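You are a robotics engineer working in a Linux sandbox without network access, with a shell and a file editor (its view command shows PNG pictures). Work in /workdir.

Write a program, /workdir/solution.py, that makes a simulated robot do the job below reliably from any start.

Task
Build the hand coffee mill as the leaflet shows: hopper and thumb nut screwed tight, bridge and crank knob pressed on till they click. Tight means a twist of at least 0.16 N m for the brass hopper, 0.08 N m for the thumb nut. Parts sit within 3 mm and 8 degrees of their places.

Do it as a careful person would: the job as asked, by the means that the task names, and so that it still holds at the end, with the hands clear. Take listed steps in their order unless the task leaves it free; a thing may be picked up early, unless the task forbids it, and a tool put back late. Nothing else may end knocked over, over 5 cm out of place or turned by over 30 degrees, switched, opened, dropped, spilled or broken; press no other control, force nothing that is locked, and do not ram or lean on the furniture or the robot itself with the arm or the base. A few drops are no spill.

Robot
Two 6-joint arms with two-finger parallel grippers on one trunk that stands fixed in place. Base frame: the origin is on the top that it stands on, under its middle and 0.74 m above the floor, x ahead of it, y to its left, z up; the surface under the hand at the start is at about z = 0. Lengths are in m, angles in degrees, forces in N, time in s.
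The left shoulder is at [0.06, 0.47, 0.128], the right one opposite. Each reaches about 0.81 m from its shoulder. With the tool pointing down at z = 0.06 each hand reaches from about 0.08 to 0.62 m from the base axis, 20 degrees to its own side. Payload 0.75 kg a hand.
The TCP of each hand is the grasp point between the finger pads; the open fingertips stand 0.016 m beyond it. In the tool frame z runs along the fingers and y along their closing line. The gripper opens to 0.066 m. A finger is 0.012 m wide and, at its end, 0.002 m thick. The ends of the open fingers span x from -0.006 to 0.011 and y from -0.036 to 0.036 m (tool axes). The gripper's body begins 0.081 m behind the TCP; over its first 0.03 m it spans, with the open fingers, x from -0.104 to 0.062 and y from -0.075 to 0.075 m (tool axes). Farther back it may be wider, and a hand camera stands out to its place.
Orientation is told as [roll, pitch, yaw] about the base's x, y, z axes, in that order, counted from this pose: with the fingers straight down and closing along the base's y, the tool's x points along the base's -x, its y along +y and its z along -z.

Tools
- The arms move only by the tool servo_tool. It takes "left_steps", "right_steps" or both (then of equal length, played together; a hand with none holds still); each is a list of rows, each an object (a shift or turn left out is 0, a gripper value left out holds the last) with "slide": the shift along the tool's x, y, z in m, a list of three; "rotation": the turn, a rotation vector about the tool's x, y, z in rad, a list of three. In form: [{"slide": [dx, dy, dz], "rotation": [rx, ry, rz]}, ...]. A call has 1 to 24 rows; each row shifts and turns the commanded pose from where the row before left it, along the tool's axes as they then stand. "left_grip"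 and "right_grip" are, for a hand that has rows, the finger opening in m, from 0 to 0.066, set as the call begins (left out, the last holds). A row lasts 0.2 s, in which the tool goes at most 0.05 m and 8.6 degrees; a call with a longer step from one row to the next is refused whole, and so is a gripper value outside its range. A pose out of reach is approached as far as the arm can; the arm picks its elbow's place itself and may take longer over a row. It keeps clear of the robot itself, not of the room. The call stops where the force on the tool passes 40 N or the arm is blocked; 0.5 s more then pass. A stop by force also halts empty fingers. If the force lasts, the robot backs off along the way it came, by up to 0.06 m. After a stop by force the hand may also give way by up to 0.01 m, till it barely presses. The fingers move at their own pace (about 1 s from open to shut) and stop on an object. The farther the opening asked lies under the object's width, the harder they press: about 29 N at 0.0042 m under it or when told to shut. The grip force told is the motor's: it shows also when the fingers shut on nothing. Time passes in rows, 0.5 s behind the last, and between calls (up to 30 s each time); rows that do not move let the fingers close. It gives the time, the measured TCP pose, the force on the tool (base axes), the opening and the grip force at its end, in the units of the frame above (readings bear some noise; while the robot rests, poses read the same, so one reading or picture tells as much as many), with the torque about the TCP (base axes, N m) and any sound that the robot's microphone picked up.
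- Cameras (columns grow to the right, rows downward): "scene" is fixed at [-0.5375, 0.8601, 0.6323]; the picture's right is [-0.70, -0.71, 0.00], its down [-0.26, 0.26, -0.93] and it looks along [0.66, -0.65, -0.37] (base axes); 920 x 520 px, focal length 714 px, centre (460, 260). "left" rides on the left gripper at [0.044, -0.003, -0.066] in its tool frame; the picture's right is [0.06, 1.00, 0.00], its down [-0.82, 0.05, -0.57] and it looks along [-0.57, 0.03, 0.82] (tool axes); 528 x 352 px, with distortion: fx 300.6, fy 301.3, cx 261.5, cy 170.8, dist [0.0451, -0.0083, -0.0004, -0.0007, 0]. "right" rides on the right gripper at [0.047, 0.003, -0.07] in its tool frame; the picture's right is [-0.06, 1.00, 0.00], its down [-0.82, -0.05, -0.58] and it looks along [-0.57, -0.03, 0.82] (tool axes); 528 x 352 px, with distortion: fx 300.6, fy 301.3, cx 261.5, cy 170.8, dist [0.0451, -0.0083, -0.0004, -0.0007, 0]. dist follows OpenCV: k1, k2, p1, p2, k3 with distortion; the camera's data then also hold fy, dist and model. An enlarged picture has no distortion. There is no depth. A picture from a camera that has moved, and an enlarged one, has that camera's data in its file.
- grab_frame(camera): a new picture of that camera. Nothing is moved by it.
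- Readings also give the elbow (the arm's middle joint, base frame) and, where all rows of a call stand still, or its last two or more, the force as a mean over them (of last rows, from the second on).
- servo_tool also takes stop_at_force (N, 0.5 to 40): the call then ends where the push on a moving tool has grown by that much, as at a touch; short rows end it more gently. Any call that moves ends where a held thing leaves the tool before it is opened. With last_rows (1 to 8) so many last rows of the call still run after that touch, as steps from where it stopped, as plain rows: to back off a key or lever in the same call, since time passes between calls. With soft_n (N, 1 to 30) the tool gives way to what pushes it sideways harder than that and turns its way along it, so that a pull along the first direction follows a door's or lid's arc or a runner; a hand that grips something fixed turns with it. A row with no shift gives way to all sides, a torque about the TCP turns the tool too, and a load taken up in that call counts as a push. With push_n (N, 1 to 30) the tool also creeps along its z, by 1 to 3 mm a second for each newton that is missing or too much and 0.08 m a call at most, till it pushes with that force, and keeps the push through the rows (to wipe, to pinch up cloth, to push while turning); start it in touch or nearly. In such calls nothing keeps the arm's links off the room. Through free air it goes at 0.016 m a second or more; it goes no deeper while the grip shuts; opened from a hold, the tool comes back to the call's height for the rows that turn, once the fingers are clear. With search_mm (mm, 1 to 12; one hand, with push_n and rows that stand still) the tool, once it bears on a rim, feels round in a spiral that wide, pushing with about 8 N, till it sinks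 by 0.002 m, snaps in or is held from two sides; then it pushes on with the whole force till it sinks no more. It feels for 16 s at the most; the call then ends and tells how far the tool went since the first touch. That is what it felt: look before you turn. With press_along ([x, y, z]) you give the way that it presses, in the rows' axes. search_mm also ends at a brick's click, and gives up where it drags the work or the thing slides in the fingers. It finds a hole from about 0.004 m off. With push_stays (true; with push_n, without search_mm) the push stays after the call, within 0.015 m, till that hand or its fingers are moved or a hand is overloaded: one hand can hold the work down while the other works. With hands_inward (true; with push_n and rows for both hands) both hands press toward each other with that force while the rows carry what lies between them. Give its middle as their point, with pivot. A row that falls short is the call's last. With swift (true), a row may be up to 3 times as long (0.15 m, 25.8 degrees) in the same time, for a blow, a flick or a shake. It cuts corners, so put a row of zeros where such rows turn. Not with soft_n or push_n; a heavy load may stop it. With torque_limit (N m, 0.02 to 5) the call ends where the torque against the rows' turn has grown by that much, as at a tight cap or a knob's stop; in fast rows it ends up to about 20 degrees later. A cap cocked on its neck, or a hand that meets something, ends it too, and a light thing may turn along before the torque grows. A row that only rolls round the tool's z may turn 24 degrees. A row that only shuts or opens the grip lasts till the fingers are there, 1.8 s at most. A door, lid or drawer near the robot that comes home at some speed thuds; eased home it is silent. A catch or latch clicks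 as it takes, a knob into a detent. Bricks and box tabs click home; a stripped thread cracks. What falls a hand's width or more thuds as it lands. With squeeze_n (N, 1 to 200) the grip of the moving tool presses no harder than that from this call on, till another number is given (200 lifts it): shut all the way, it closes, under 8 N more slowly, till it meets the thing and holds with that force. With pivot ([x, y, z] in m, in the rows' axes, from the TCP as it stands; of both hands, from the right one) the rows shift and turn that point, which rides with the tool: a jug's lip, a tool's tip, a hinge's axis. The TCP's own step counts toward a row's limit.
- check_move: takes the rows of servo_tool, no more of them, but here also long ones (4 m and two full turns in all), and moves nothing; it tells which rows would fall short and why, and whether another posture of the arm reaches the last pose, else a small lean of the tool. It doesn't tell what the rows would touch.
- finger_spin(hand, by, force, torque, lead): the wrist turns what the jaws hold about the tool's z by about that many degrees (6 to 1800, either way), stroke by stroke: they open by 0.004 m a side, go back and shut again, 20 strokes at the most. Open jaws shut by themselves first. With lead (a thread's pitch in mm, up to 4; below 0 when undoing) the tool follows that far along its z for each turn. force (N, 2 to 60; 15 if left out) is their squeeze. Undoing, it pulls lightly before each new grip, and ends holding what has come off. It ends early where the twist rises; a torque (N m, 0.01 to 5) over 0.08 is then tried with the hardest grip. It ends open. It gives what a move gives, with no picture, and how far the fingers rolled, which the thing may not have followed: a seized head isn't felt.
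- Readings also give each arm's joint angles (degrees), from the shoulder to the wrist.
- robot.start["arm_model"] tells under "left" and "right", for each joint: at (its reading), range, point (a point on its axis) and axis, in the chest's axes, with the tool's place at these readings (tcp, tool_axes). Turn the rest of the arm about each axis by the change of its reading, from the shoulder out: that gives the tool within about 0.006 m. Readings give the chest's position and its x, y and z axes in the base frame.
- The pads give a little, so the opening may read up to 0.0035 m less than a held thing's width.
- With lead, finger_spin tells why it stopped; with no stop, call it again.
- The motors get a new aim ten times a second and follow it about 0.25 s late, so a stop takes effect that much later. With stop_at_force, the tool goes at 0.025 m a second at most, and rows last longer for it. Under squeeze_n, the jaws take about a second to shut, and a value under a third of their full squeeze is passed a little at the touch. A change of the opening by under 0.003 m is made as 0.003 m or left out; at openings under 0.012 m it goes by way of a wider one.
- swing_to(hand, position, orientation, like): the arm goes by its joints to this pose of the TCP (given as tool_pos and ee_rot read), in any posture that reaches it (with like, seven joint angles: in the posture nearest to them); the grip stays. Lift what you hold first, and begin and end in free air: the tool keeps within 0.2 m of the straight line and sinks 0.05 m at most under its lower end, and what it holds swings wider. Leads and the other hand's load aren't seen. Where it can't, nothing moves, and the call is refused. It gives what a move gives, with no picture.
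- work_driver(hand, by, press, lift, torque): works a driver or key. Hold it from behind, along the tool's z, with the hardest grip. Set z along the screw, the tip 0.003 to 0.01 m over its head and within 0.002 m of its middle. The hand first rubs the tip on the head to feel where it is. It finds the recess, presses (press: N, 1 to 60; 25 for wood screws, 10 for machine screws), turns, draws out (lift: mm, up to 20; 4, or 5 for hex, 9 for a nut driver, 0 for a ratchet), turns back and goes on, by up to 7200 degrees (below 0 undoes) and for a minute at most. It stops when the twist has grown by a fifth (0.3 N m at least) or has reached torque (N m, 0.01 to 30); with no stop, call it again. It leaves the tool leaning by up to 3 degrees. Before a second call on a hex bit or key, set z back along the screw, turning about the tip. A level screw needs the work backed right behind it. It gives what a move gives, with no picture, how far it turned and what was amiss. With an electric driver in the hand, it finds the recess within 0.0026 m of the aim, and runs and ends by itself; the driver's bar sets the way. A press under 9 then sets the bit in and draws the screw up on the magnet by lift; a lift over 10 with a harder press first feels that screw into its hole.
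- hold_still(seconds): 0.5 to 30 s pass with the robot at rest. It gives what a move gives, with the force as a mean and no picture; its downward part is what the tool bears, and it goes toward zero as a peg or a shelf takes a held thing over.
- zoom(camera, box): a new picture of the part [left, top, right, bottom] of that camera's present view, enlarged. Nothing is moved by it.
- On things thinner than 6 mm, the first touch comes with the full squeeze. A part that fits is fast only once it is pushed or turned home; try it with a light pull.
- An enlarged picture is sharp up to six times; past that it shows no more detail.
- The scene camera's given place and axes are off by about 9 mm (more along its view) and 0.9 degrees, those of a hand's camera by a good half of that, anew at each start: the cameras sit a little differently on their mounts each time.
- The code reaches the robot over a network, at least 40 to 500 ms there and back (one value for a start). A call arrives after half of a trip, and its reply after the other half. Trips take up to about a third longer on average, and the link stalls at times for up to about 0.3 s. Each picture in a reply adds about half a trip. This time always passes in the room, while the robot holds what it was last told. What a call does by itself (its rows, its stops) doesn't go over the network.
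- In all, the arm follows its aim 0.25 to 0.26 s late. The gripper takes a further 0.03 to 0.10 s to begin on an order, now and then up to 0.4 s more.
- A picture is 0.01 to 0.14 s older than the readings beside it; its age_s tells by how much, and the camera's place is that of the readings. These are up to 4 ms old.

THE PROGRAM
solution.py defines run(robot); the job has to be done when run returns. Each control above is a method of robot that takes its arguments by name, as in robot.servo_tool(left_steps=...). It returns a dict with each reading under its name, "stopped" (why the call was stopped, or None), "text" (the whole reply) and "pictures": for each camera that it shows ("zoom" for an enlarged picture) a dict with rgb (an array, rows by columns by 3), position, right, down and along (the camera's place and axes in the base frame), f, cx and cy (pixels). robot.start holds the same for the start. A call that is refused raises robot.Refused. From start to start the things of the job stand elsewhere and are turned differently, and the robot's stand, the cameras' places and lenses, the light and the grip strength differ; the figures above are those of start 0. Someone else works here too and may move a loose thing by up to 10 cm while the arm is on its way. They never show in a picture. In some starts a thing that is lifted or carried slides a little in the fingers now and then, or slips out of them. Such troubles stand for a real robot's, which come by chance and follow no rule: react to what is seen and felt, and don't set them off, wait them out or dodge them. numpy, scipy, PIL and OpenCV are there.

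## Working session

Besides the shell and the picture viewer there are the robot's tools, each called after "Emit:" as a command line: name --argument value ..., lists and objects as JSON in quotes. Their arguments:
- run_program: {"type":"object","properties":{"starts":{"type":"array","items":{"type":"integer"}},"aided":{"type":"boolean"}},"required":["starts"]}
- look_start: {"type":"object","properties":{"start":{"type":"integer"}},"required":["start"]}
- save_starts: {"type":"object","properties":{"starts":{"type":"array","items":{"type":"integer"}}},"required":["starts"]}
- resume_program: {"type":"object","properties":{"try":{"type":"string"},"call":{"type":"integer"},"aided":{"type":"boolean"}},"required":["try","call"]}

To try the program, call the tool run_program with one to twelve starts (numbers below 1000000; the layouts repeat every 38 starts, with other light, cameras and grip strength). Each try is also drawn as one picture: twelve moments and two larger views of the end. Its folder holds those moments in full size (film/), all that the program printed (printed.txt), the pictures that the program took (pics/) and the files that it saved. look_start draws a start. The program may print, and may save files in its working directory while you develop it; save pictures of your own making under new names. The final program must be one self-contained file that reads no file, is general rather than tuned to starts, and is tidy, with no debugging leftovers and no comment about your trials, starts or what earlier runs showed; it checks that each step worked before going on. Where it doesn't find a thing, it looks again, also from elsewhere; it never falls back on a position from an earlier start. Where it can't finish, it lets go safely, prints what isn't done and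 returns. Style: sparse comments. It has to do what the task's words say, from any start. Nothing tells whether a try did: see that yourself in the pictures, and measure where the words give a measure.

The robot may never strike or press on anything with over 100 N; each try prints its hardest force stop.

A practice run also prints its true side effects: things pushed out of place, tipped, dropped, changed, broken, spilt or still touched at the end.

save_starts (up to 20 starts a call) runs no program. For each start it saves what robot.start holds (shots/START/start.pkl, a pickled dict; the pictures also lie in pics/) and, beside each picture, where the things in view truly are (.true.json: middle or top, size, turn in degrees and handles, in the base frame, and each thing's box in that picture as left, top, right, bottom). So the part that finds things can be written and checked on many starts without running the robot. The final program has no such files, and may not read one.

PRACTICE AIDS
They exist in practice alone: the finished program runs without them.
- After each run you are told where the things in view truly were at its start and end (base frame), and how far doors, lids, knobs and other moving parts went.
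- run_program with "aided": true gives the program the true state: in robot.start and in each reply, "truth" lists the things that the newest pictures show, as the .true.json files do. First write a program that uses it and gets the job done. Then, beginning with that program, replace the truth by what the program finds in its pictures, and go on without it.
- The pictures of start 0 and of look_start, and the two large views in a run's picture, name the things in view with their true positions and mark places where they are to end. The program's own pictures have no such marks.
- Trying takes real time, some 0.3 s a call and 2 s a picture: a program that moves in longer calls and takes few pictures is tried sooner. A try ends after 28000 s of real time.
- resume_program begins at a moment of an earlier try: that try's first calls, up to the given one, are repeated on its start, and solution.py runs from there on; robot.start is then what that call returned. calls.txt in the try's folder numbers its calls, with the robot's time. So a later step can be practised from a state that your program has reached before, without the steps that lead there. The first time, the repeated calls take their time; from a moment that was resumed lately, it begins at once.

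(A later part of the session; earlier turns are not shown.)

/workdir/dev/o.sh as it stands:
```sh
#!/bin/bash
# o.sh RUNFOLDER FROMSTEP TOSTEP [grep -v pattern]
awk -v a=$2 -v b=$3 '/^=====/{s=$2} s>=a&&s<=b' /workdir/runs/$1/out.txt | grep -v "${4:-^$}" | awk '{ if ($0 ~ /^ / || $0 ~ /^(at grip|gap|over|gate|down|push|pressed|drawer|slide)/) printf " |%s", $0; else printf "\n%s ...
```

Emit:
run_program --starts '[114,115,117,119,120,124,126,130,131,147,150,151]' --aided true

```text
start 114: the program ran to its end; ended at 2435 s after 1112 calls; force stops 1, the hardest at 40 N; side effects: none; picture: runs/050_start114/film.png
truly, at the start (base frame, m): mill case middle [0.451, -0.039, 0.045], turned 0.0 degrees; grounds drawer middle [0.138, 0.158, 0.02], turned 17.0 degrees; ball bearing middle [0.251, 0.319, 0.013], turned -165.0 degrees; ball bearing middle [0.28, 0.37, 0.013], turned 20.0 degrees; spindle middle [0.445, 0.345, 0.074], turned -90.0 degrees; cone burr middle [0.337, 0.302, 0.019], turned -173.0 degrees; ring burr middle [0.513, 0.279, 0.019], turned 57.0 degrees; hopper lid middle [0.302, -0.317, 0.015], turned 101.0 degrees; spacer middle [0.116, -0.31, 0.004], turned -56.0 degrees; crank middle [0.362, -0.243, 0.024], turned 169.0 degrees; brass hopper middle [0.462, 0.177, 0.04], turned -147.0 degrees; bearing bridge middle [0.146, -0.218, 0.007], turned -60.0 degrees; thumb nut middle [0.456, -0.146, 0.012], turned 2.0 degrees; crank knob middle [0.458, -0.212, 0.025], turned -98.0 degrees; burr board middle [0.36, 0.26, 0.017], turned -90.0 degrees; crank board middle [0.36, -0.29, 0.008], turned -90.0 degrees
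truly, at the end (base frame, m): mill case middle [0.192, -0.001, 0.045], turned 96.0 degrees; ball bearing middle [0.193, -0.001, 0.151], turned -45.0 degrees; spindle middle [0.192, -0.001, 0.124], turned -161.0 degrees; cone burr middle [0.193, 0.0, 0.096], turned 140.0 degrees; ring burr middle [0.192, 0.0, 0.093], turned -5.0 degrees; hopper lid middle [0.193, 0.0, 0.156], turned 103.0 degrees; spacer middle [0.116, -0.31, 0.004], turned -56.0 degrees; crank middle [0.362, -0.243, 0.024], turned 169.0 degrees; brass hopper middle [0.192, -0.001, 0.111], turned 156.0 degrees; bearing bridge middle [0.192, -0.001, 0.143], turned -124.0 degrees; thumb nut middle [0.456, -0.146, 0.012], turned 2.0 degrees; crank knob middle [0.458, -0.212, 0.025], turned -98.0 degrees; crank board middle [0.36, -0.29, 0.008], turned -90.0 degrees; burr board middle [0.36, 0.26, 0.017], turned -90.0 degrees; mill leaflet middle [0.63, -0.275, 0.133], turned -90.0 degrees
truly, parts that move: tasting box lid flap turns from 90 (shut) to 0 (open) degrees: 0 at the start, 0 to 0 on the way, 0 at the end
Trouble: the spacer is not to be found.
Trouble: the spacer is not to be found.
Trouble: the spacer is not to be found.
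Trouble: the spacer is not to be found.
Trouble: the spacer is not to be found.
Trouble: the spacer is not to be found.
Not done from the spacer

start 115: the program ran to its end; ended at 2070 s after 981 calls; force stops 0; side effects: none; picture: runs/050_start115/film.png
truly, at the start (base frame, m): mill case middle [0.367, -0.009, 0.045], turned 19.0 degrees; grounds drawer middle [0.227, 0.387, 0.029], turned -144.0 degrees; ball bearing middle [0.195, 0.183, 0.01], turned -125.0 degrees; ball bearing middle [0.206, 0.276, 0.01], turned -82.0 degrees; spindle middle [0.448, 0.348, 0.074], turned -98.0 degrees; cone burr middle [0.45, 0.137, 0.019], turned -33.0 degrees; ring burr middle [0.321, 0.191, 0.022], turned -98.0 degrees; hopper lid middle [0.189, -0.393, 0.015], turned 115.0 degrees; spacer middle [0.106, -0.17, 0.004], turned -67.0 degrees; crank middle [0.329, -0.312, 0.026], turned -90.0 degrees; brass hopper middle [0.348, 0.276, 0.04], turned -9.0 degrees; bearing bridge middle [0.248, -0.18, 0.016], turned 6.0 degrees; thumb nut middle [0.454, -0.381, 0.017], turned -169.0 degrees; crank knob middle [0.451, -0.253, 0.025], turned 90.0 degrees; crank board middle [0.322, -0.291, 0.008], turned -89.0 degrees; mill leaflet middle [0.58, -0.275, 0.133], turned -90.0 degrees
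truly, at the end (base frame, m): mill case middle [0.201, 0.006, 0.045], turned 84.0 degrees; spindle middle [0.2, 0.006, 0.124], turned 81.0 degrees; cone burr middle [0.2, 0.006, 0.096], turned -12.0 degrees; ring burr middle [0.201, 0.005, 0.093], turned -137.0 degrees; hopper lid middle [0.2, 0.006, 0.156], turned 21.0 degrees; spacer middle [0.2, 0.006, 0.165], turned -87.0 degrees; crank middle [0.206, 0.045, 0.181], turned 81.0 degrees; brass hopper middle [0.201, 0.006, 0.111], turned -44.0 degrees; bearing bridge middle [0.201, 0.006, 0.143], turned -60.0 degrees; thumb nut middle [0.2, 0.007, 0.186], turned 47.0 degrees; crank knob middle [0.212, 0.084, 0.191], turned 71.0 degrees; crank board middle [0.322, -0.291, 0.008], turned -89.0 degrees; burr board middle [0.353, 0.275, 0.017], turned -98.0 degrees; mill leaflet middle [0.58, -0.275, 0.133], turned -90.0 degrees
Trouble: the left arm stopped in row 7 (left hand): the held thing left the tool.
Trouble: the crank does not go on.
The mill is built. 981 4311

start 117: the program ran to its end; ended at 1877 s after 956 calls; force stops 0; side effects: none; picture: runs/050_start117/film.png
truly, at the start (base frame, m): mill case middle [0.35, -0.029, 0.045], turned -99.0 degrees; grounds drawer middle [0.276, 0.325, 0.029], turned -161.0 degrees; ball bearing middle [0.301, 0.172, 0.013], turned -142.0 degrees; ball bearing middle [0.211, 0.24, 0.01], turned -74.0 degrees; spindle middle [0.431, 0.348, 0.074], turned -84.0 degrees; cone burr middle [0.358, 0.332, 0.019], turned -109.0 degrees; ring burr middle [0.43, 0.281, 0.022], turned -179.0 degrees; hopper lid middle [0.154, -0.288, 0.006], turned 8.0 degrees; spacer middle [0.283, -0.235, 0.013], turned -110.0 degrees; crank middle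 [0.368, -0.392, 0.022], turned 60.0 degrees; brass hopper middle [0.489, 0.139, 0.037], turned 27.0 degrees; bearing bridge middle [0.224, -0.164, 0.016], turned 19.0 degrees; thumb nut middle [0.475, -0.375, 0.017], turned 5.0 degrees; crank knob middle [0.412, -0.246, 0.025], turned 167.0 degrees; burr board middle [0.354, 0.255, 0.017], turned -84.0 degrees; crank board middle [0.362, -0.266, 0.008], turned -91.0 degrees
truly, at the end (base frame, m): mill case middle [0.191, 0.002, 0.045], turned 82.0 degrees; grounds drawer middle [0.207, 0.001, 0.034], turned 82.0 degrees; ball bearing middle [0.191, 0.002, 0.151], turned 53.0 degrees; cone burr middle [0.191, 0.002, 0.096], turned 86.0 degrees; hopper lid middle [0.19, 0.002, 0.156], turned 46.0 degrees; spacer middle [0.19, 0.002, 0.165], turned -134.0 degrees; crank middle [0.195, 0.041, 0.181], turned 83.0 degrees; brass hopper middle [0.191, 0.002, 0.111], turned -114.0 degrees; bearing bridge middle [0.191, 0.002, 0.143], turned -28.0 degrees; thumb nut middle [0.191, 0.002, 0.186], turned -59.0 degrees; crank knob middle [0.2, 0.08, 0.191], turned 179.0 degrees; crank board middle [0.362, -0.266, 0.008], turned -91.0 degrees; burr board middle [0.354, 0.255, 0.017], turned -84.0 degrees; mill leaflet middle [0.63, -0.288, 0.133], turned -89.0 degrees
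Trouble: the drawer is not shut.
The mill is built. 956 4004

start 119: the program ran to its end; ended at 2103 s after 965 calls; force stops 0; side effects: none; picture: runs/050_start119/film.png
truly, at the start (base frame, m): mill case middle [0.315, 0.017, 0.045], turned -172.0 degrees; grounds drawer middle [0.234, 0.354, 0.029], turned -12.0 degrees; ball bearing middle [0.191, 0.25, 0.004], turned 157.0 degrees; ball bearing middle [0.268, 0.125, 0.01], turned 17.0 degrees; spindle middle [0.445, 0.345, 0.074], turned -90.0 degrees; cone burr middle [0.332, 0.343, 0.019], turned -173.0 degrees; hopper lid middle [0.229, -0.394, 0.014], turned 110.0 degrees; spacer middle [0.264, -0.206, 0.013], turned -164.0 degrees; crank middle [0.388, -0.408, 0.022], turned 70.0 degrees; brass hopper middle [0.512, 0.377, 0.036], turned -8.0 degrees; bearing bridge middle [0.154, -0.23, 0.007], turned 69.0 degrees; thumb nut middle [0.414, -0.288, 0.017], turned -129.0 degrees; crank knob middle [0.466, -0.449, 0.014], turned -6.0 degrees; burr board middle [0.36, 0.26, 0.017], turned -90.0 degrees; crank board middle [0.373, -0.287, 0.008], turned -91.0 degrees; mill leaflet middle [0.631, -0.243, 0.133], turned -90.0 degrees
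truly, at the end (base frame, m): mill case middle [0.165, 0.006, 0.045], turned 80.0 degrees; spindle middle [0.165, 0.006, 0.124], turned 142.0 degrees; cone burr middle [0.165, 0.006, 0.096], turned 60.0 degrees; hopper lid middle [0.165, 0.006, 0.156], turned 122.0 degrees; spacer middle [0.164, 0.006, 0.165], turned -119.0 degrees; crank middle [0.17, 0.045, 0.181], turned 82.0 degrees; brass hopper middle [0.165, 0.006, 0.111], turned -107.0 degrees; bearing bridge middle [0.165, 0.006, 0.143], turned -10.0 degrees; thumb nut middle [0.165, 0.006, 0.186], turned -150.0 degrees; crank knob middle [0.176, 0.085, 0.191], turned -105.0 degrees; crank board middle [0.373, -0.287, 0.008], turned -91.0 degrees; burr board middle [0.36, 0.26, 0.017], turned -90.0 degrees; mill leaflet middle [0.631, -0.243, 0.133], turned -90.0 degrees
Trouble: the mill was not where it had been.
The mill is built. 965 4158

start 120: the program ran to its end; ended at 2244 s after 1116 calls; force stops 0; side effects: none; picture: runs/050_start120/film.png
truly, at the start (base frame, m): mill case middle [0.384, -0.001, 0.045], turned -82.0 degrees; grounds drawer middle [0.217, 0.331, 0.028], turned 28.0 degrees; ball bearing middle [0.274, 0.177, 0.013], turned 150.0 degrees; ball bearing middle [0.141, 0.121, 0.004], turned -152.0 degrees; spindle middle [0.45, 0.34, 0.074], turned -91.0 degrees; cone burr middle [0.512, 0.174, 0.016], turned -109.0 degrees; ring burr middle [0.337, 0.374, 0.022], turned -159.0 degrees; hopper lid middle [0.209, -0.302, 0.012], turned 39.0 degrees; crank middle [0.408, -0.272, 0.027], turned 143.0 degrees; brass hopper middle [0.337, 0.264, 0.04], turned -171.0 degrees; bearing bridge middle [0.284, -0.191, 0.016], turned -77.0 degrees;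 thumb nut middle [0.517, -0.247, 0.012], turned 89.0 degrees; crank knob middle [0.333, -0.376, 0.025], turned 89.0 degrees; burr board middle [0.364, 0.256, 0.017], turned -91.0 degrees; crank board middle [0.36, -0.29, 0.008], turned -90.0 degrees; mill leaflet middle [0.63, -0.278, 0.133], turned -90.0 degrees
truly, at the end (base frame, m): mill case middle [0.186, -0.001, 0.045], turned 89.0 degrees; spindle middle [0.186, -0.001, 0.124], turned 87.0 degrees; cone burr middle [0.186, -0.002, 0.096], turned -157.0 degrees; ring burr middle [0.187, -0.002, 0.093], turned 130.0 degrees; hopper lid middle [0.187, -0.002, 0.156], turned -60.0 degrees; spacer middle [0.186, -0.002, 0.165], turned 78.0 degrees; crank middle [0.189, 0.037, 0.181], turned 86.0 degrees; brass hopper middle [0.186, -0.001, 0.111], turned 138.0 degrees; bearing bridge middle [0.186, -0.001, 0.143], turned 11.0 degrees; thumb nut middle [0.186, -0.001, 0.186], turned 160.0 degrees; crank knob middle [0.191, 0.077, 0.191], turned 113.0 degrees; crank board middle [0.36, -0.29, 0.008], turned -90.0 degrees; burr board middle [0.364, 0.256, 0.017], turned -91.0 degrees; mill leaflet middle [0.63, -0.278, 0.133], turned -90.0 degrees
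Trouble: the right arm stopped in row 4 (right hand): the held thing left the tool.
The mill is built. 1116 4527

start 124: the program ran to its end; ended at 2232 s after 953 calls; force stops 0; side effects: none; picture: runs/050_start124/film.png
truly, at the start (base frame, m): mill case middle [0.374, -0.044, 0.045], turned -3.0 degrees; grounds drawer middle [0.152, 0.195, 0.027], turned 99.0 degrees; ball bearing middle [0.178, 0.279, 0.013], turned -170.0 degrees; spindle middle [0.393, 0.336, 0.074], turned -90.0 degrees; cone burr middle [0.385, 0.295, 0.019], turned -30.0 degrees; ring burr middle [0.283, 0.362, 0.022], turned 86.0 degrees; hopper lid middle [0.033, -0.241, 0.006], turned -131.0 degrees; spacer middle [0.254, -0.259, 0.013], turned -123.0 degrees; crank middle [0.29, -0.386, 0.022], turned 145.0 degrees; brass hopper middle [0.378, 0.11, 0.038], turned 79.0 degrees; bearing bridge middle [0.154, -0.19, 0.012], turned 127.0 degrees; thumb nut middle [0.431, -0.24, 0.017], turned 147.0 degrees; crank knob middle [0.405, -0.379, 0.025], turned 77.0 degrees; burr board middle [0.308, 0.251, 0.017], turned -90.0 degrees; crank board middle [0.31, -0.286, 0.008], turned -90.0 degrees; mill leaflet middle [0.573, -0.257, 0.133], turned -89.0 degrees
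truly, at the end (base frame, m): mill case middle [0.193, -0.002, 0.045], turned 89.0 degrees; spindle middle [0.193, -0.001, 0.124], turned 141.0 degrees; cone burr middle [0.193, -0.002, 0.096], turned -127.0 degrees; ring burr middle [0.193, -0.001, 0.093], turned 36.0 degrees; hopper lid middle [0.193, -0.002, 0.156], turned -101.0 degrees; spacer middle [0.193, -0.001, 0.165], turned -96.0 degrees; crank middle [0.198, 0.038, 0.181], turned 82.0 degrees; brass hopper middle [0.193, -0.002, 0.111], turned 50.0 degrees; bearing bridge middle [0.193, -0.002, 0.143], turned 154.0 degrees; thumb nut middle [0.193, -0.001, 0.186], turned 110.0 degrees; crank knob middle [0.203, 0.077, 0.191], turned 102.0 degrees; crank board middle [0.31, -0.286, 0.008], turned -90.0 degrees; burr board middle [0.308, 0.251, 0.017], turned -90.0 degrees; mill leaflet middle [0.573, -0.257, 0.133], turned -89.0 degrees
The mill is built. 953 4518

start 126: the program ran to its end; ended at 1771 s after 870 calls; force stops 1, the hardest at 41 N; side effects: none; picture: runs/050_start126/film.png
truly, at the start (base frame, m): mill case middle [0.316, -0.014, 0.045], turned 120.0 degrees; grounds drawer middle [0.302, 0.203, 0.029], turned 154.0 degrees; ball bearing middle [0.177, 0.14, 0.004], turned 45.0 degrees; ball bearing middle [0.264, 0.321, 0.013], turned -169.0 degrees; spindle middle [0.484, 0.35, 0.074], turned -99.0 degrees; cone burr middle [0.389, 0.232, 0.019], turned 55.0 degrees; ring burr middle [0.47, 0.124, 0.019], turned -117.0 degrees; hopper lid middle [0.108, -0.274, 0.006], turned 155.0 degrees; spacer middle [0.25, -0.288, 0.013], turned 116.0 degrees; crank middle [0.441, -0.193, 0.022], turned 113.0 degrees; brass hopper middle [0.474, 0.286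, 0.04], turned 57.0 degrees; bearing bridge middle [0.299, -0.195, 0.016], turned -45.0 degrees; thumb nut middle [0.427, -0.358, 0.017], turned 59.0 degrees; crank knob middle [0.355, -0.299, 0.025], turned 165.0 degrees; crank board middle [0.365, -0.273, 0.008], turned -90.0 degrees; burr board middle [0.386, 0.28, 0.017], turned -99.0 degrees
truly, at the end (base frame, m): mill case middle [0.188, 0.003, 0.045], turned 93.0 degrees; grounds drawer middle [0.204, 0.004, 0.034], turned 93.0 degrees; spindle middle [0.187, 0.003, 0.124], turned -151.0 degrees; cone burr middle [0.187, 0.003, 0.096], turned 40.0 degrees; ring burr middle [0.188, 0.003, 0.093], turned -143.0 degrees; hopper lid middle [0.187, 0.003, 0.156], turned 81.0 degrees; spacer middle [0.187, 0.003, 0.165], turned 154.0 degrees; crank middle [0.186, 0.042, 0.181], turned 92.0 degrees; brass hopper middle [0.188, 0.003, 0.111], turned 12.0 degrees; bearing bridge middle [0.188, 0.003, 0.143], turned -84.0 degrees; thumb nut middle [0.187, 0.003, 0.186], turned 106.0 degrees; crank knob middle [0.184, 0.082, 0.191], turned 176.0 degrees; crank board middle [0.365, -0.273, 0.008], turned -90.0 degrees; burr board middle [0.386, 0.28, 0.017], turned -99.0 degrees; mill leaflet middle [0.63, -0.275, 0.133], turned -90.0 degrees
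The mill is built. 870 3869

start 130: the program ran to its end; ended at 1814 s after 918 calls; force stops 0; side effects: none; picture: runs/050_start130/film.png
truly, at the start (base frame, m): mill case middle [0.413, 0.001, 0.045], turned -80.0 degrees; grounds drawer middle [0.27, 0.392, 0.029], turned -170.0 degrees; ball bearing middle [0.252, 0.217, 0.013], turned 99.0 degrees; ball bearing middle [0.247, 0.119, 0.004], turned 93.0 degrees; spindle middle [0.439, 0.382, 0.074], turned -85.0 degrees; cone burr middle [0.506, 0.35, 0.016], turned 93.0 degrees; ring burr middle [0.36, 0.345, 0.022], turned -177.0 degrees; hopper lid middle [0.22, -0.345, 0.015], turned 14.0 degrees; spacer middle [0.291, -0.235, 0.013], turned -28.0 degrees; crank middle [0.324, -0.215, 0.027], turned -30.0 degrees; brass hopper middle [0.497, 0.241, 0.04], turned 34.0 degrees; bearing bridge middle [0.211, -0.207, 0.014], turned -83.0 degrees; thumb nut middle [0.367, -0.396, 0.017], turned 140.0 degrees; crank knob middle [0.46, -0.245, 0.025], turned 67.0 degrees; crank board middle [0.353, -0.321, 0.008], turned -93.0 degrees; burr board middle [0.362, 0.289, 0.017], turned -85.0 degrees
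truly, at the end (base frame, m): mill case middle [0.196, 0.005, 0.045], turned 94.0 degrees; grounds drawer middle [0.212, 0.005, 0.034], turned 95.0 degrees; ball bearing middle [0.196, 0.005, 0.151], turned 92.0 degrees; ball bearing middle [0.197, 0.004, 0.08], turned 67.0 degrees; ring burr middle [0.197, 0.004, 0.093], turned 137.0 degrees; hopper lid middle [0.196, 0.004, 0.156], turned -21.0 degrees; spacer middle [0.196, 0.004, 0.165], turned -5.0 degrees; crank middle [0.196, 0.043, 0.181], turned 89.0 degrees; brass hopper middle [0.196, 0.005, 0.111], turned -2.0 degrees; bearing bridge middle [0.196, 0.005, 0.144], turned -26.0 degrees; thumb nut middle [0.196, 0.005, 0.186], turned -167.0 degrees; crank knob middle [0.197, 0.083, 0.191], turned 73.0 degrees; crank board middle [0.353, -0.321, 0.008], turned -93.0 degrees; burr board middle [0.362, 0.289, 0.017], turned -85.0 degrees; mill leaflet middle [0.62, -0.303, 0.133], turned -89.0 degrees
Trouble: the right arm stopped in row 11 (right hand): the held thing left the tool.
Trouble: the right arm stopped in row 7 (right hand): the held thing left the tool.
The mill is built. 918 3909

start 131: the program ran to its end; ended at 1953 s after 958 calls; force stops 1, the hardest at 40 N; side effects: none; picture: runs/050_start131/film.png
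truly, at the start (base frame, m): mill case middle [0.434, -0.06, 0.045], turned -68.0 degrees; grounds drawer middle [0.221, 0.376, 0.029], turned -102.0 degrees; ball bearing middle [0.132, 0.231, 0.004], turned -141.0 degrees; ball bearing middle [0.212, 0.143, 0.009], turned -153.0 degrees; spindle middle [0.445, 0.345, 0.074], turned -90.0 degrees; ring burr middle [0.365, 0.117, 0.019], turned -138.0 degrees; hopper lid middle [0.306, -0.32, 0.015], turned -27.0 degrees; spacer middle [0.141, -0.234, 0.004], turned -123.0 degrees; crank middle [0.43, -0.265, 0.022], turned -96.0 degrees; brass hopper middle [0.503, 0.134, 0.036], turned 43.0 degrees; bearing bridge middle [0.289, -0.2, 0.014], turned -175.0 degrees; thumb nut middle [0.378, -0.376, 0.017], turned -104.0 degrees; crank knob middle [0.494, -0.368, 0.025], turned -42.0 degrees; crank board middle [0.362, -0.338, 0.008], turned -90.0 degrees; burr board middle [0.36, 0.26, 0.017], turned -90.0 degrees; mill leaflet middle [0.63, -0.275, 0.133], turned -90.0 degrees
truly, at the end (base frame, m): mill case middle [0.198, 0.002, 0.045], turned 95.0 degrees; spindle middle [0.198, 0.002, 0.124], turned 88.0 degrees; ring burr middle [0.198, 0.001, 0.093], turned -173.0 degrees; hopper lid middle [0.198, 0.002, 0.156], turned 41.0 degrees; spacer middle [0.198, 0.002, 0.166], turned -175.0 degrees; crank middle [0.197, 0.041, 0.181], turned 90.0 degrees; brass hopper middle [0.198, 0.002, 0.111], turned 4.0 degrees; bearing bridge middle [0.198, 0.002, 0.143], turned -91.0 degrees; thumb nut middle [0.197, 0.002, 0.186], turned -132.0 degrees; crank knob middle [0.196, 0.081, 0.19], turned -27.0 degrees; crank board middle [0.362, -0.338, 0.008], turned -90.0 degrees; burr board middle [0.36, 0.26,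 0.017], turned -90.0 degrees; mill leaflet middle [0.63, -0.275, 0.133], turned -90.0 degrees
Trouble: the left arm stopped in row 6 (left hand): the held thing left the tool.
The mill is built. 958 4143

start 147: the program ran to its end; ended at 2783 s after 1061 calls; force stops 0; side effects: none; picture: runs/050_start147/film.png
truly, at the start (base frame, m): mill case middle [0.299, -0.037, 0.045], turned -95.0 degrees; grounds drawer middle [0.264, 0.38, 0.026], turned -105.0 degrees; ball bearing middle [0.261, 0.133, 0.01], turned 179.0 degrees; ball bearing middle [0.148, 0.248, 0.004], turned 5.0 degrees; spindle middle [0.506, 0.325, 0.074], turned -98.0 degrees; cone burr middle [0.459, 0.307, 0.019], turned -150.0 degrees; ring burr middle [0.477, 0.123, 0.022], turned -158.0 degrees; hopper lid middle [0.274, -0.321, 0.015], turned -28.0 degrees; spacer middle [0.211, -0.382, 0.008], turned -64.0 degrees; crank middle [0.428, -0.426, 0.022], turned -96.0 degrees; brass hopper middle [0.435, 0.232, 0.04], turned 86.0 degrees; bearing bridge middle [0.226, -0.2, 0.014], turned 162.0 degrees; thumb nut middle [0.329, -0.412, 0.017], turned -120.0 degrees; crank knob middle [0.492, -0.276, 0.025], turned -114.0 degrees; crank board middle [0.365, -0.297, 0.008], turned -94.0 degrees; mill leaflet middle [0.63, -0.275, 0.133], turned -90.0 degrees
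truly, at the end (base frame, m): mill case middle [0.198, -0.001, 0.045], turned 89.0 degrees; ball bearing middle [0.148, 0.248, 0.004], turned 5.0 degrees; spindle middle [0.198, -0.001, 0.124], turned -147.0 degrees; cone burr middle [0.198, -0.001, 0.096], turned 108.0 degrees; ring burr middle [0.198, -0.001, 0.093], turned 172.0 degrees; hopper lid middle [0.274, -0.321, 0.015], turned -28.0 degrees; spacer middle [0.211, -0.382, 0.008], turned -64.0 degrees; crank middle [0.428, -0.426, 0.022], turned -96.0 degrees; brass hopper middle [0.198, -0.001, 0.111], turned 48.0 degrees; bearing bridge middle [0.226, -0.2, 0.014], turned 162.0 degrees; thumb nut middle [0.329, -0.412, 0.017], turned -120.0 degrees; crank knob middle [0.492, -0.276, 0.025], turned -114.0 degrees; crank board middle [0.365, -0.297, 0.008], turned -94.0 degrees; burr board middle [0.41, 0.253, 0.017], turned -98.0 degrees; mill leaflet middle [0.63, -0.275, 0.133], turned -90.0 degrees
Trouble: the left arm stopped in row 7 (left hand): the held thing left the tool.
Trouble: the hopper is not screwed down.
Trouble: the hopper is not screwed down.
Trouble: the hopper is not screwed down.
Trouble: the hopper is not screwed down.
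Trouble: the hopper is not screwed down.
Not done from the hopper

start 150: the program ran to its end; ended at 1956 s after 971 calls; force stops 0; side effects: none; picture: runs/050_start150/film.png
truly, at the start (base frame, m): mill case middle [0.389, -0.041, 0.045], turned -164.0 degrees; grounds drawer middle [0.213, 0.371, 0.027], turned -149.0 degrees; ball bearing middle [0.21, 0.244, 0.013], turned -110.0 degrees; ball bearing middle [0.087, 0.12, 0.004], turned 161.0 degrees; cone burr middle [0.383, 0.307, 0.019], turned 65.0 degrees; ring burr middle [0.402, 0.203, 0.022], turned -104.0 degrees; hopper lid middle [0.218, -0.334, 0.015], turned -62.0 degrees; spacer middle [0.299, -0.191, 0.013], turned -59.0 degrees; crank middle [0.403, -0.426, 0.022], turned -177.0 degrees; brass hopper middle [0.495, 0.189, 0.038], turned -5.0 degrees; bearing bridge middle [0.23, -0.222, 0.016], turned 62.0 degrees; thumb nut middle [0.31, -0.251, 0.017], turned 50.0 degrees; crank knob middle [0.467, -0.232, 0.025], turned 13.0 degrees; crank board middle [0.357, -0.313, 0.008], turned -90.0 degrees; burr board middle [0.342, 0.219, 0.017], turned -92.0 degrees; mill leaflet middle [0.629, -0.271, 0.133], turned -91.0 degrees
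truly, at the end (base frame, m): mill case middle [0.194, -0.001, 0.045], turned 89.0 degrees; grounds drawer middle [0.21, -0.002, 0.034], turned 89.0 degrees; cone burr middle [0.194, -0.001, 0.096], turned 16.0 degrees; ring burr middle [0.194, -0.002, 0.093], turned -157.0 degrees; hopper lid middle [0.194, -0.002, 0.156], turned 33.0 degrees; spacer middle [0.194, -0.001, 0.165], turned -35.0 degrees; crank middle [0.196, 0.037, 0.181], turned 87.0 degrees; brass hopper middle [0.194, -0.001, 0.111], turned 178.0 degrees; bearing bridge middle [0.194, -0.001, 0.143], turned 22.0 degrees; thumb nut middle [0.194, -0.001, 0.186], turned 69.0 degrees; crank knob middle [0.198, 0.077, 0.191], turned 41.0 degrees; crank board middle [0.357, -0.314, 0.008], turned -90.0 degrees; burr board middle [0.342, 0.219, 0.017], turned -92.0 degrees; mill leaflet middle [0.629, -0.271, 0.133], turned -91.0 degrees
Trouble: the drawer does not go into its opening.
The mill is built. 971 3917

start 151: the program ran to its end; ended at 1908 s after 922 calls; force stops 0; side effects: none; picture: runs/050_start151/film.png
truly, at the start (base frame, m): mill case middle [0.412, -0.033, 0.045], turned 113.0 degrees; grounds drawer middle [0.246, 0.263, 0.029], turned 86.0 degrees; ball bearing middle [0.257, 0.32, 0.013], turned 1.0 degrees; ball bearing middle [0.179, 0.149, 0.004], turned 176.0 degrees; spindle middle [0.453, 0.365, 0.074], turned -95.0 degrees; ring burr middle [0.397, 0.142, 0.019], turned -115.0 degrees; hopper lid middle [0.139, -0.301, 0.006], turned -171.0 degrees; spacer middle [0.161, -0.189, 0.004], turned -133.0 degrees; crank middle [0.454, -0.351, 0.022], turned 26.0 degrees; brass hopper middle [0.504, 0.195, 0.038], turned 62.0 degrees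; bearing bridge middle [0.256, -0.2, 0.016], turned 57.0 degrees; thumb nut middle [0.338, -0.194, 0.017], turned -178.0 degrees; crank knob middle [0.335, -0.402, 0.025], turned 171.0 degrees; crank board middle [0.366, -0.292, 0.008], turned -89.0 degrees; mill leaflet middle [0.626, -0.304, 0.133], turned -91.0 degrees; burr board middle [0.361, 0.288, 0.017], turned -95.0 degrees
truly, at the end (base frame, m): mill case middle [0.195, 0.002, 0.045], turned 82.0 degrees; grounds drawer middle [0.211, 0.001, 0.034], turned 83.0 degrees; ball bearing middle [0.195, 0.003, 0.151], turned 79.0 degrees; ring burr middle [0.195, 0.003, 0.093], turned -133.0 degrees; hopper lid middle [0.194, 0.003, 0.156], turned 140.0 degrees; spacer middle [0.194, 0.003, 0.165], turned 99.0 degrees; crank middle [0.202, 0.041, 0.181], turned 78.0 degrees; brass hopper middle [0.195, 0.002, 0.111], turned 15.0 degrees; bearing bridge middle [0.195, 0.002, 0.143], turned 150.0 degrees; thumb nut middle [0.194, 0.003, 0.186], turned -4.0 degrees; crank knob middle [0.21, 0.081, 0.19], turned -131.0 degrees; crank board middle [0.366, -0.292, 0.008], turned -89.0 degrees; burr board middle [0.361, 0.288, 0.017], turned -95.0 degrees; mill leaflet middle [0.626, -0.304, 0.133], turned -91.0 degrees
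The mill is built. 922 4199
```

```bash
cd /workdir; W=900 dev/o.sh 050_start147 8 8
```

```text
===== 8 the hopper call 552 t 1797 | see#554 hopper 0.64 
examined hopper 0.64 0.41 1 hopper [428.8 235.3 40.6] 0.55
grip hopper 0.115 (0.00 0.066 [32.8 19.8 88.1 0.2 70.7 1.1]) | see#556 hopper 0.47 228 [-0.01 0.24 0.87 -0.10 -0.19 -0.00] |at grip [-0.15 -0.24 -0.73] |gap 59.6 | held#566 hopper 0.53 216 [0.62 -0.12 0.41 -0.17 -0.42 -0.00]
!! 567 Trouble: the left arm stopped in row 7 (left hand): the held thing left the tool. | see#570 hopper 0.160 
examined hopper 0.123
try hopper 0.44 [255.0 100.5 33.4] | see#576 hopper 0.66 
examined hopper 0.66 0 1 hopper [256.3 100.0 31.6] 0.30
grip hopper 0.42 (0.00 0.066 [62.5 17.1 94.1 0.1 67.5 -14.2]) | see#578 hopper 0.53 225 [0.15 0.16 0.95 0.12 0.08 0.00] |at grip [0.68 -0.26 -0.25] |gap 59.6 | held#588 hopper 0.45 217 [-0.3 1.9 0 0.1 0 0] | see#592 mill 0.69 172 [0.01 0.06 0.28 0.05 -0.00 -0.02] | held#593 hopper 0.46 217 [0.00 0.03 0.51 0.09 -0.02 0.00] |over 0.090 [0.5 0.3 2.2 0.2 0.0 0.1] |gate 0.090 0 -8.1 |down 0.085 -2.60
stroke 0 False -160.1 0.148 idle 0.180 58.8 [1.2 0.7 -4.2]
stroke 1 False -160.6 0.149 idle 0.119 58.8 [1.5 0.4 -5.5]
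stroke 2 False -160.1 0.229 idle 0.099 58.6 [1.2 0.4 -4.6]
stroke 3 False -160.3 0.140 idle 0.127 58.6 [1.7 0.3 -4.7]
stroke 4 False -160.2 0.091 idle 0.121 58.8 [1.2 0.6 -2.9]
stroke 5 False -160.3 0.180 idle 0.148 58.8 [0.8 1.1 -3.7]
stroke 6 False -160.0 0.178 idle 0.102 58.6 [1.3 0.4 -4.0] | see#686 mill 0.46 480 [-0.03 0.35 -0.47 -0.17 0.08 -0.12] | built#687 hopper 0.61 168 [-0.4 -1.1 -2.4 -0.3 -0.2 0]
!! 687 Trouble: the hopper is not screwed down. | see#690 mill 0.47 455 [-0.47 0.06 0.82 0.12 -0.09 0.75]
stroke 0 False -160.2 0.219 idle 0.077 58.8 [1.0 0.7 -5.2]
stroke 1 False -160.0 0.221 idle 0.182 58.8 [1.2 0.7 -3.7]
stroke 2 False -159.8 0.186 idle 0.108 58.6 [1.2 0.5 -5.8]
stroke 3 False -159.6 0.25 idle 0.142 58.6 [1.1 0.5 -3.9]
stroke 4 False -159.8 0.188 idle 0.131 58.6 [0.6 0.8 -4.1]
stroke 5 False -159.7 0.168 idle 0.171 58.6 [0.8 0.7 -4.1]
stroke 6 False -159.7 0.210 idle 0.151 58.6 [0.5 0.9 -4.3] | see#776 mill 0.44 480 [-0.4 0.2 -0.6 -0.1 0.1 -1.4] | built#777 hopper 0.61 168 [0.04 -0.03 -0.03 -0.04 0.00 0.00]
!! 777 Trouble: the hopper is not screwed down. | see#780 mill 0.50 453 [-0.6 1.0 1.7 -0.1 -0.1 0.1]
stroke 0 False -159.4 0.173 idle 0.120 58.6 [0.4 0.5 -1.5]
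stroke 1 False -159.7 0.234 idle 0.133 58.8 [0.4 0.6 -2.4]
stroke 2 False -159.8 0.130 idle 0.133 58.8 [0.9 -0.2 -2.7]
stroke 3 False -159.8 0.221 idle 0.109 58.8 [1.1 0.3 -5.0]
stroke 4 False -160.1 0.199 idle 0.140 58.6 [0.8 -0.2 -5.6]
stroke 5 False -159.9 0.137 idle 0.099 58.8 [1.2 -0.2 -3.4]
stroke 6 False -159.8 0.157 idle 0.143 58.8 [0.7 -0.1 -4.8] | see#867 mill 0.46 480 [0.0 -0.8 -1.7 0.1 0.1 -0.4] | built#868 hopper 0.62 168 [0.01 -0.21 -0.03 -0.03 0.04 0.00]
!! 868 Trouble: the hopper is not screwed down. | see#871 mill 0.47 451 [-0.4 1.0 1.6 -0.1 0 0.1]
stroke 0 False -160.0 0.171 idle 0.131 58.8 [-0.3 1.6 -4.3]
stroke 1 False -159.7 0.163 idle 0.152 58.8 [0.8 0.4 -3.6]
stroke 2 False -159.9 0.239 idle 0.140 58.8 [0.7 0.2 -2.5]
stroke 3 False -159.9 0.199 idle 0.090 58.8 [0 0.1 -1.5]
stroke 4 False -159.9 0.184 idle 0.161 58.8 [0.9 -1.3 -0.8]
stroke 5 False -159.7 0.210 idle 0.126 58.8 [1.1 -0.6 -2.7]
stroke 6 False -160.1 0.179 idle 0.162 58.8 [0.75 0.08 -0.85] | see#960 mill 0.45 480 [0.2 -0.6 -1.6 0.1 0.1 -0.3] | built#961 hopper 0.61 167 [-0.28 0.08 -0.11 0.20 -0.06 0.00]
!! 961 Trouble: the hopper is not screwed down. | see#964 mill 0.47 452 [-0.03 0.43 0.61 -0.18 -0.09 0.29]
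stroke 0 False -160.2 0.138 idle 0.151 58.6 [0.88 -0.04 -0.18]
stroke 1 False -160.1 0.195 idle 0.149 58.8 [0.2 0.4 -3.8]
stroke 2 False -160.1 0.185 idle 0.141 58.8 [0.28 0.77 -0.47]
stroke 3 False -160.4 0.158 idle 0.132 58.8 [0.58 0.18 -0.42]
stroke 4 False -160.0 0.26 idle 0.099 58.8 [-0.3 1.1 -2.5]
stroke 5 False -160.4 0.172 idle 0.119 58.8 [0.5 0.7 -2.1]
stroke 6 False -160.4 0.170 idle 0.088 58.8 [0.8 -0.1 -1.5] | see#1057 mill 0.45 479 [-0.02 -0.51 -0.65 0.15 0.10 -0.36] | built#1058 hopper 0.63 168 [0.22 0.05 0.00 -0.07 0.02 0.00]
!! 1058 Trouble: the hopper is not screwed down.
TRUE case [198.0 -1.0] y89 t0 z0..90 | spindle [0.00 0.00] y-147 t0 z59..188 | burr [0.00 0.00] y108 t0 z86..106 | burr [0.00 0.00] y172 t0 z80..106 | hopper [0.00 0.00] y48 t180 z80..142
!! 1060 Not done from the hopper
```

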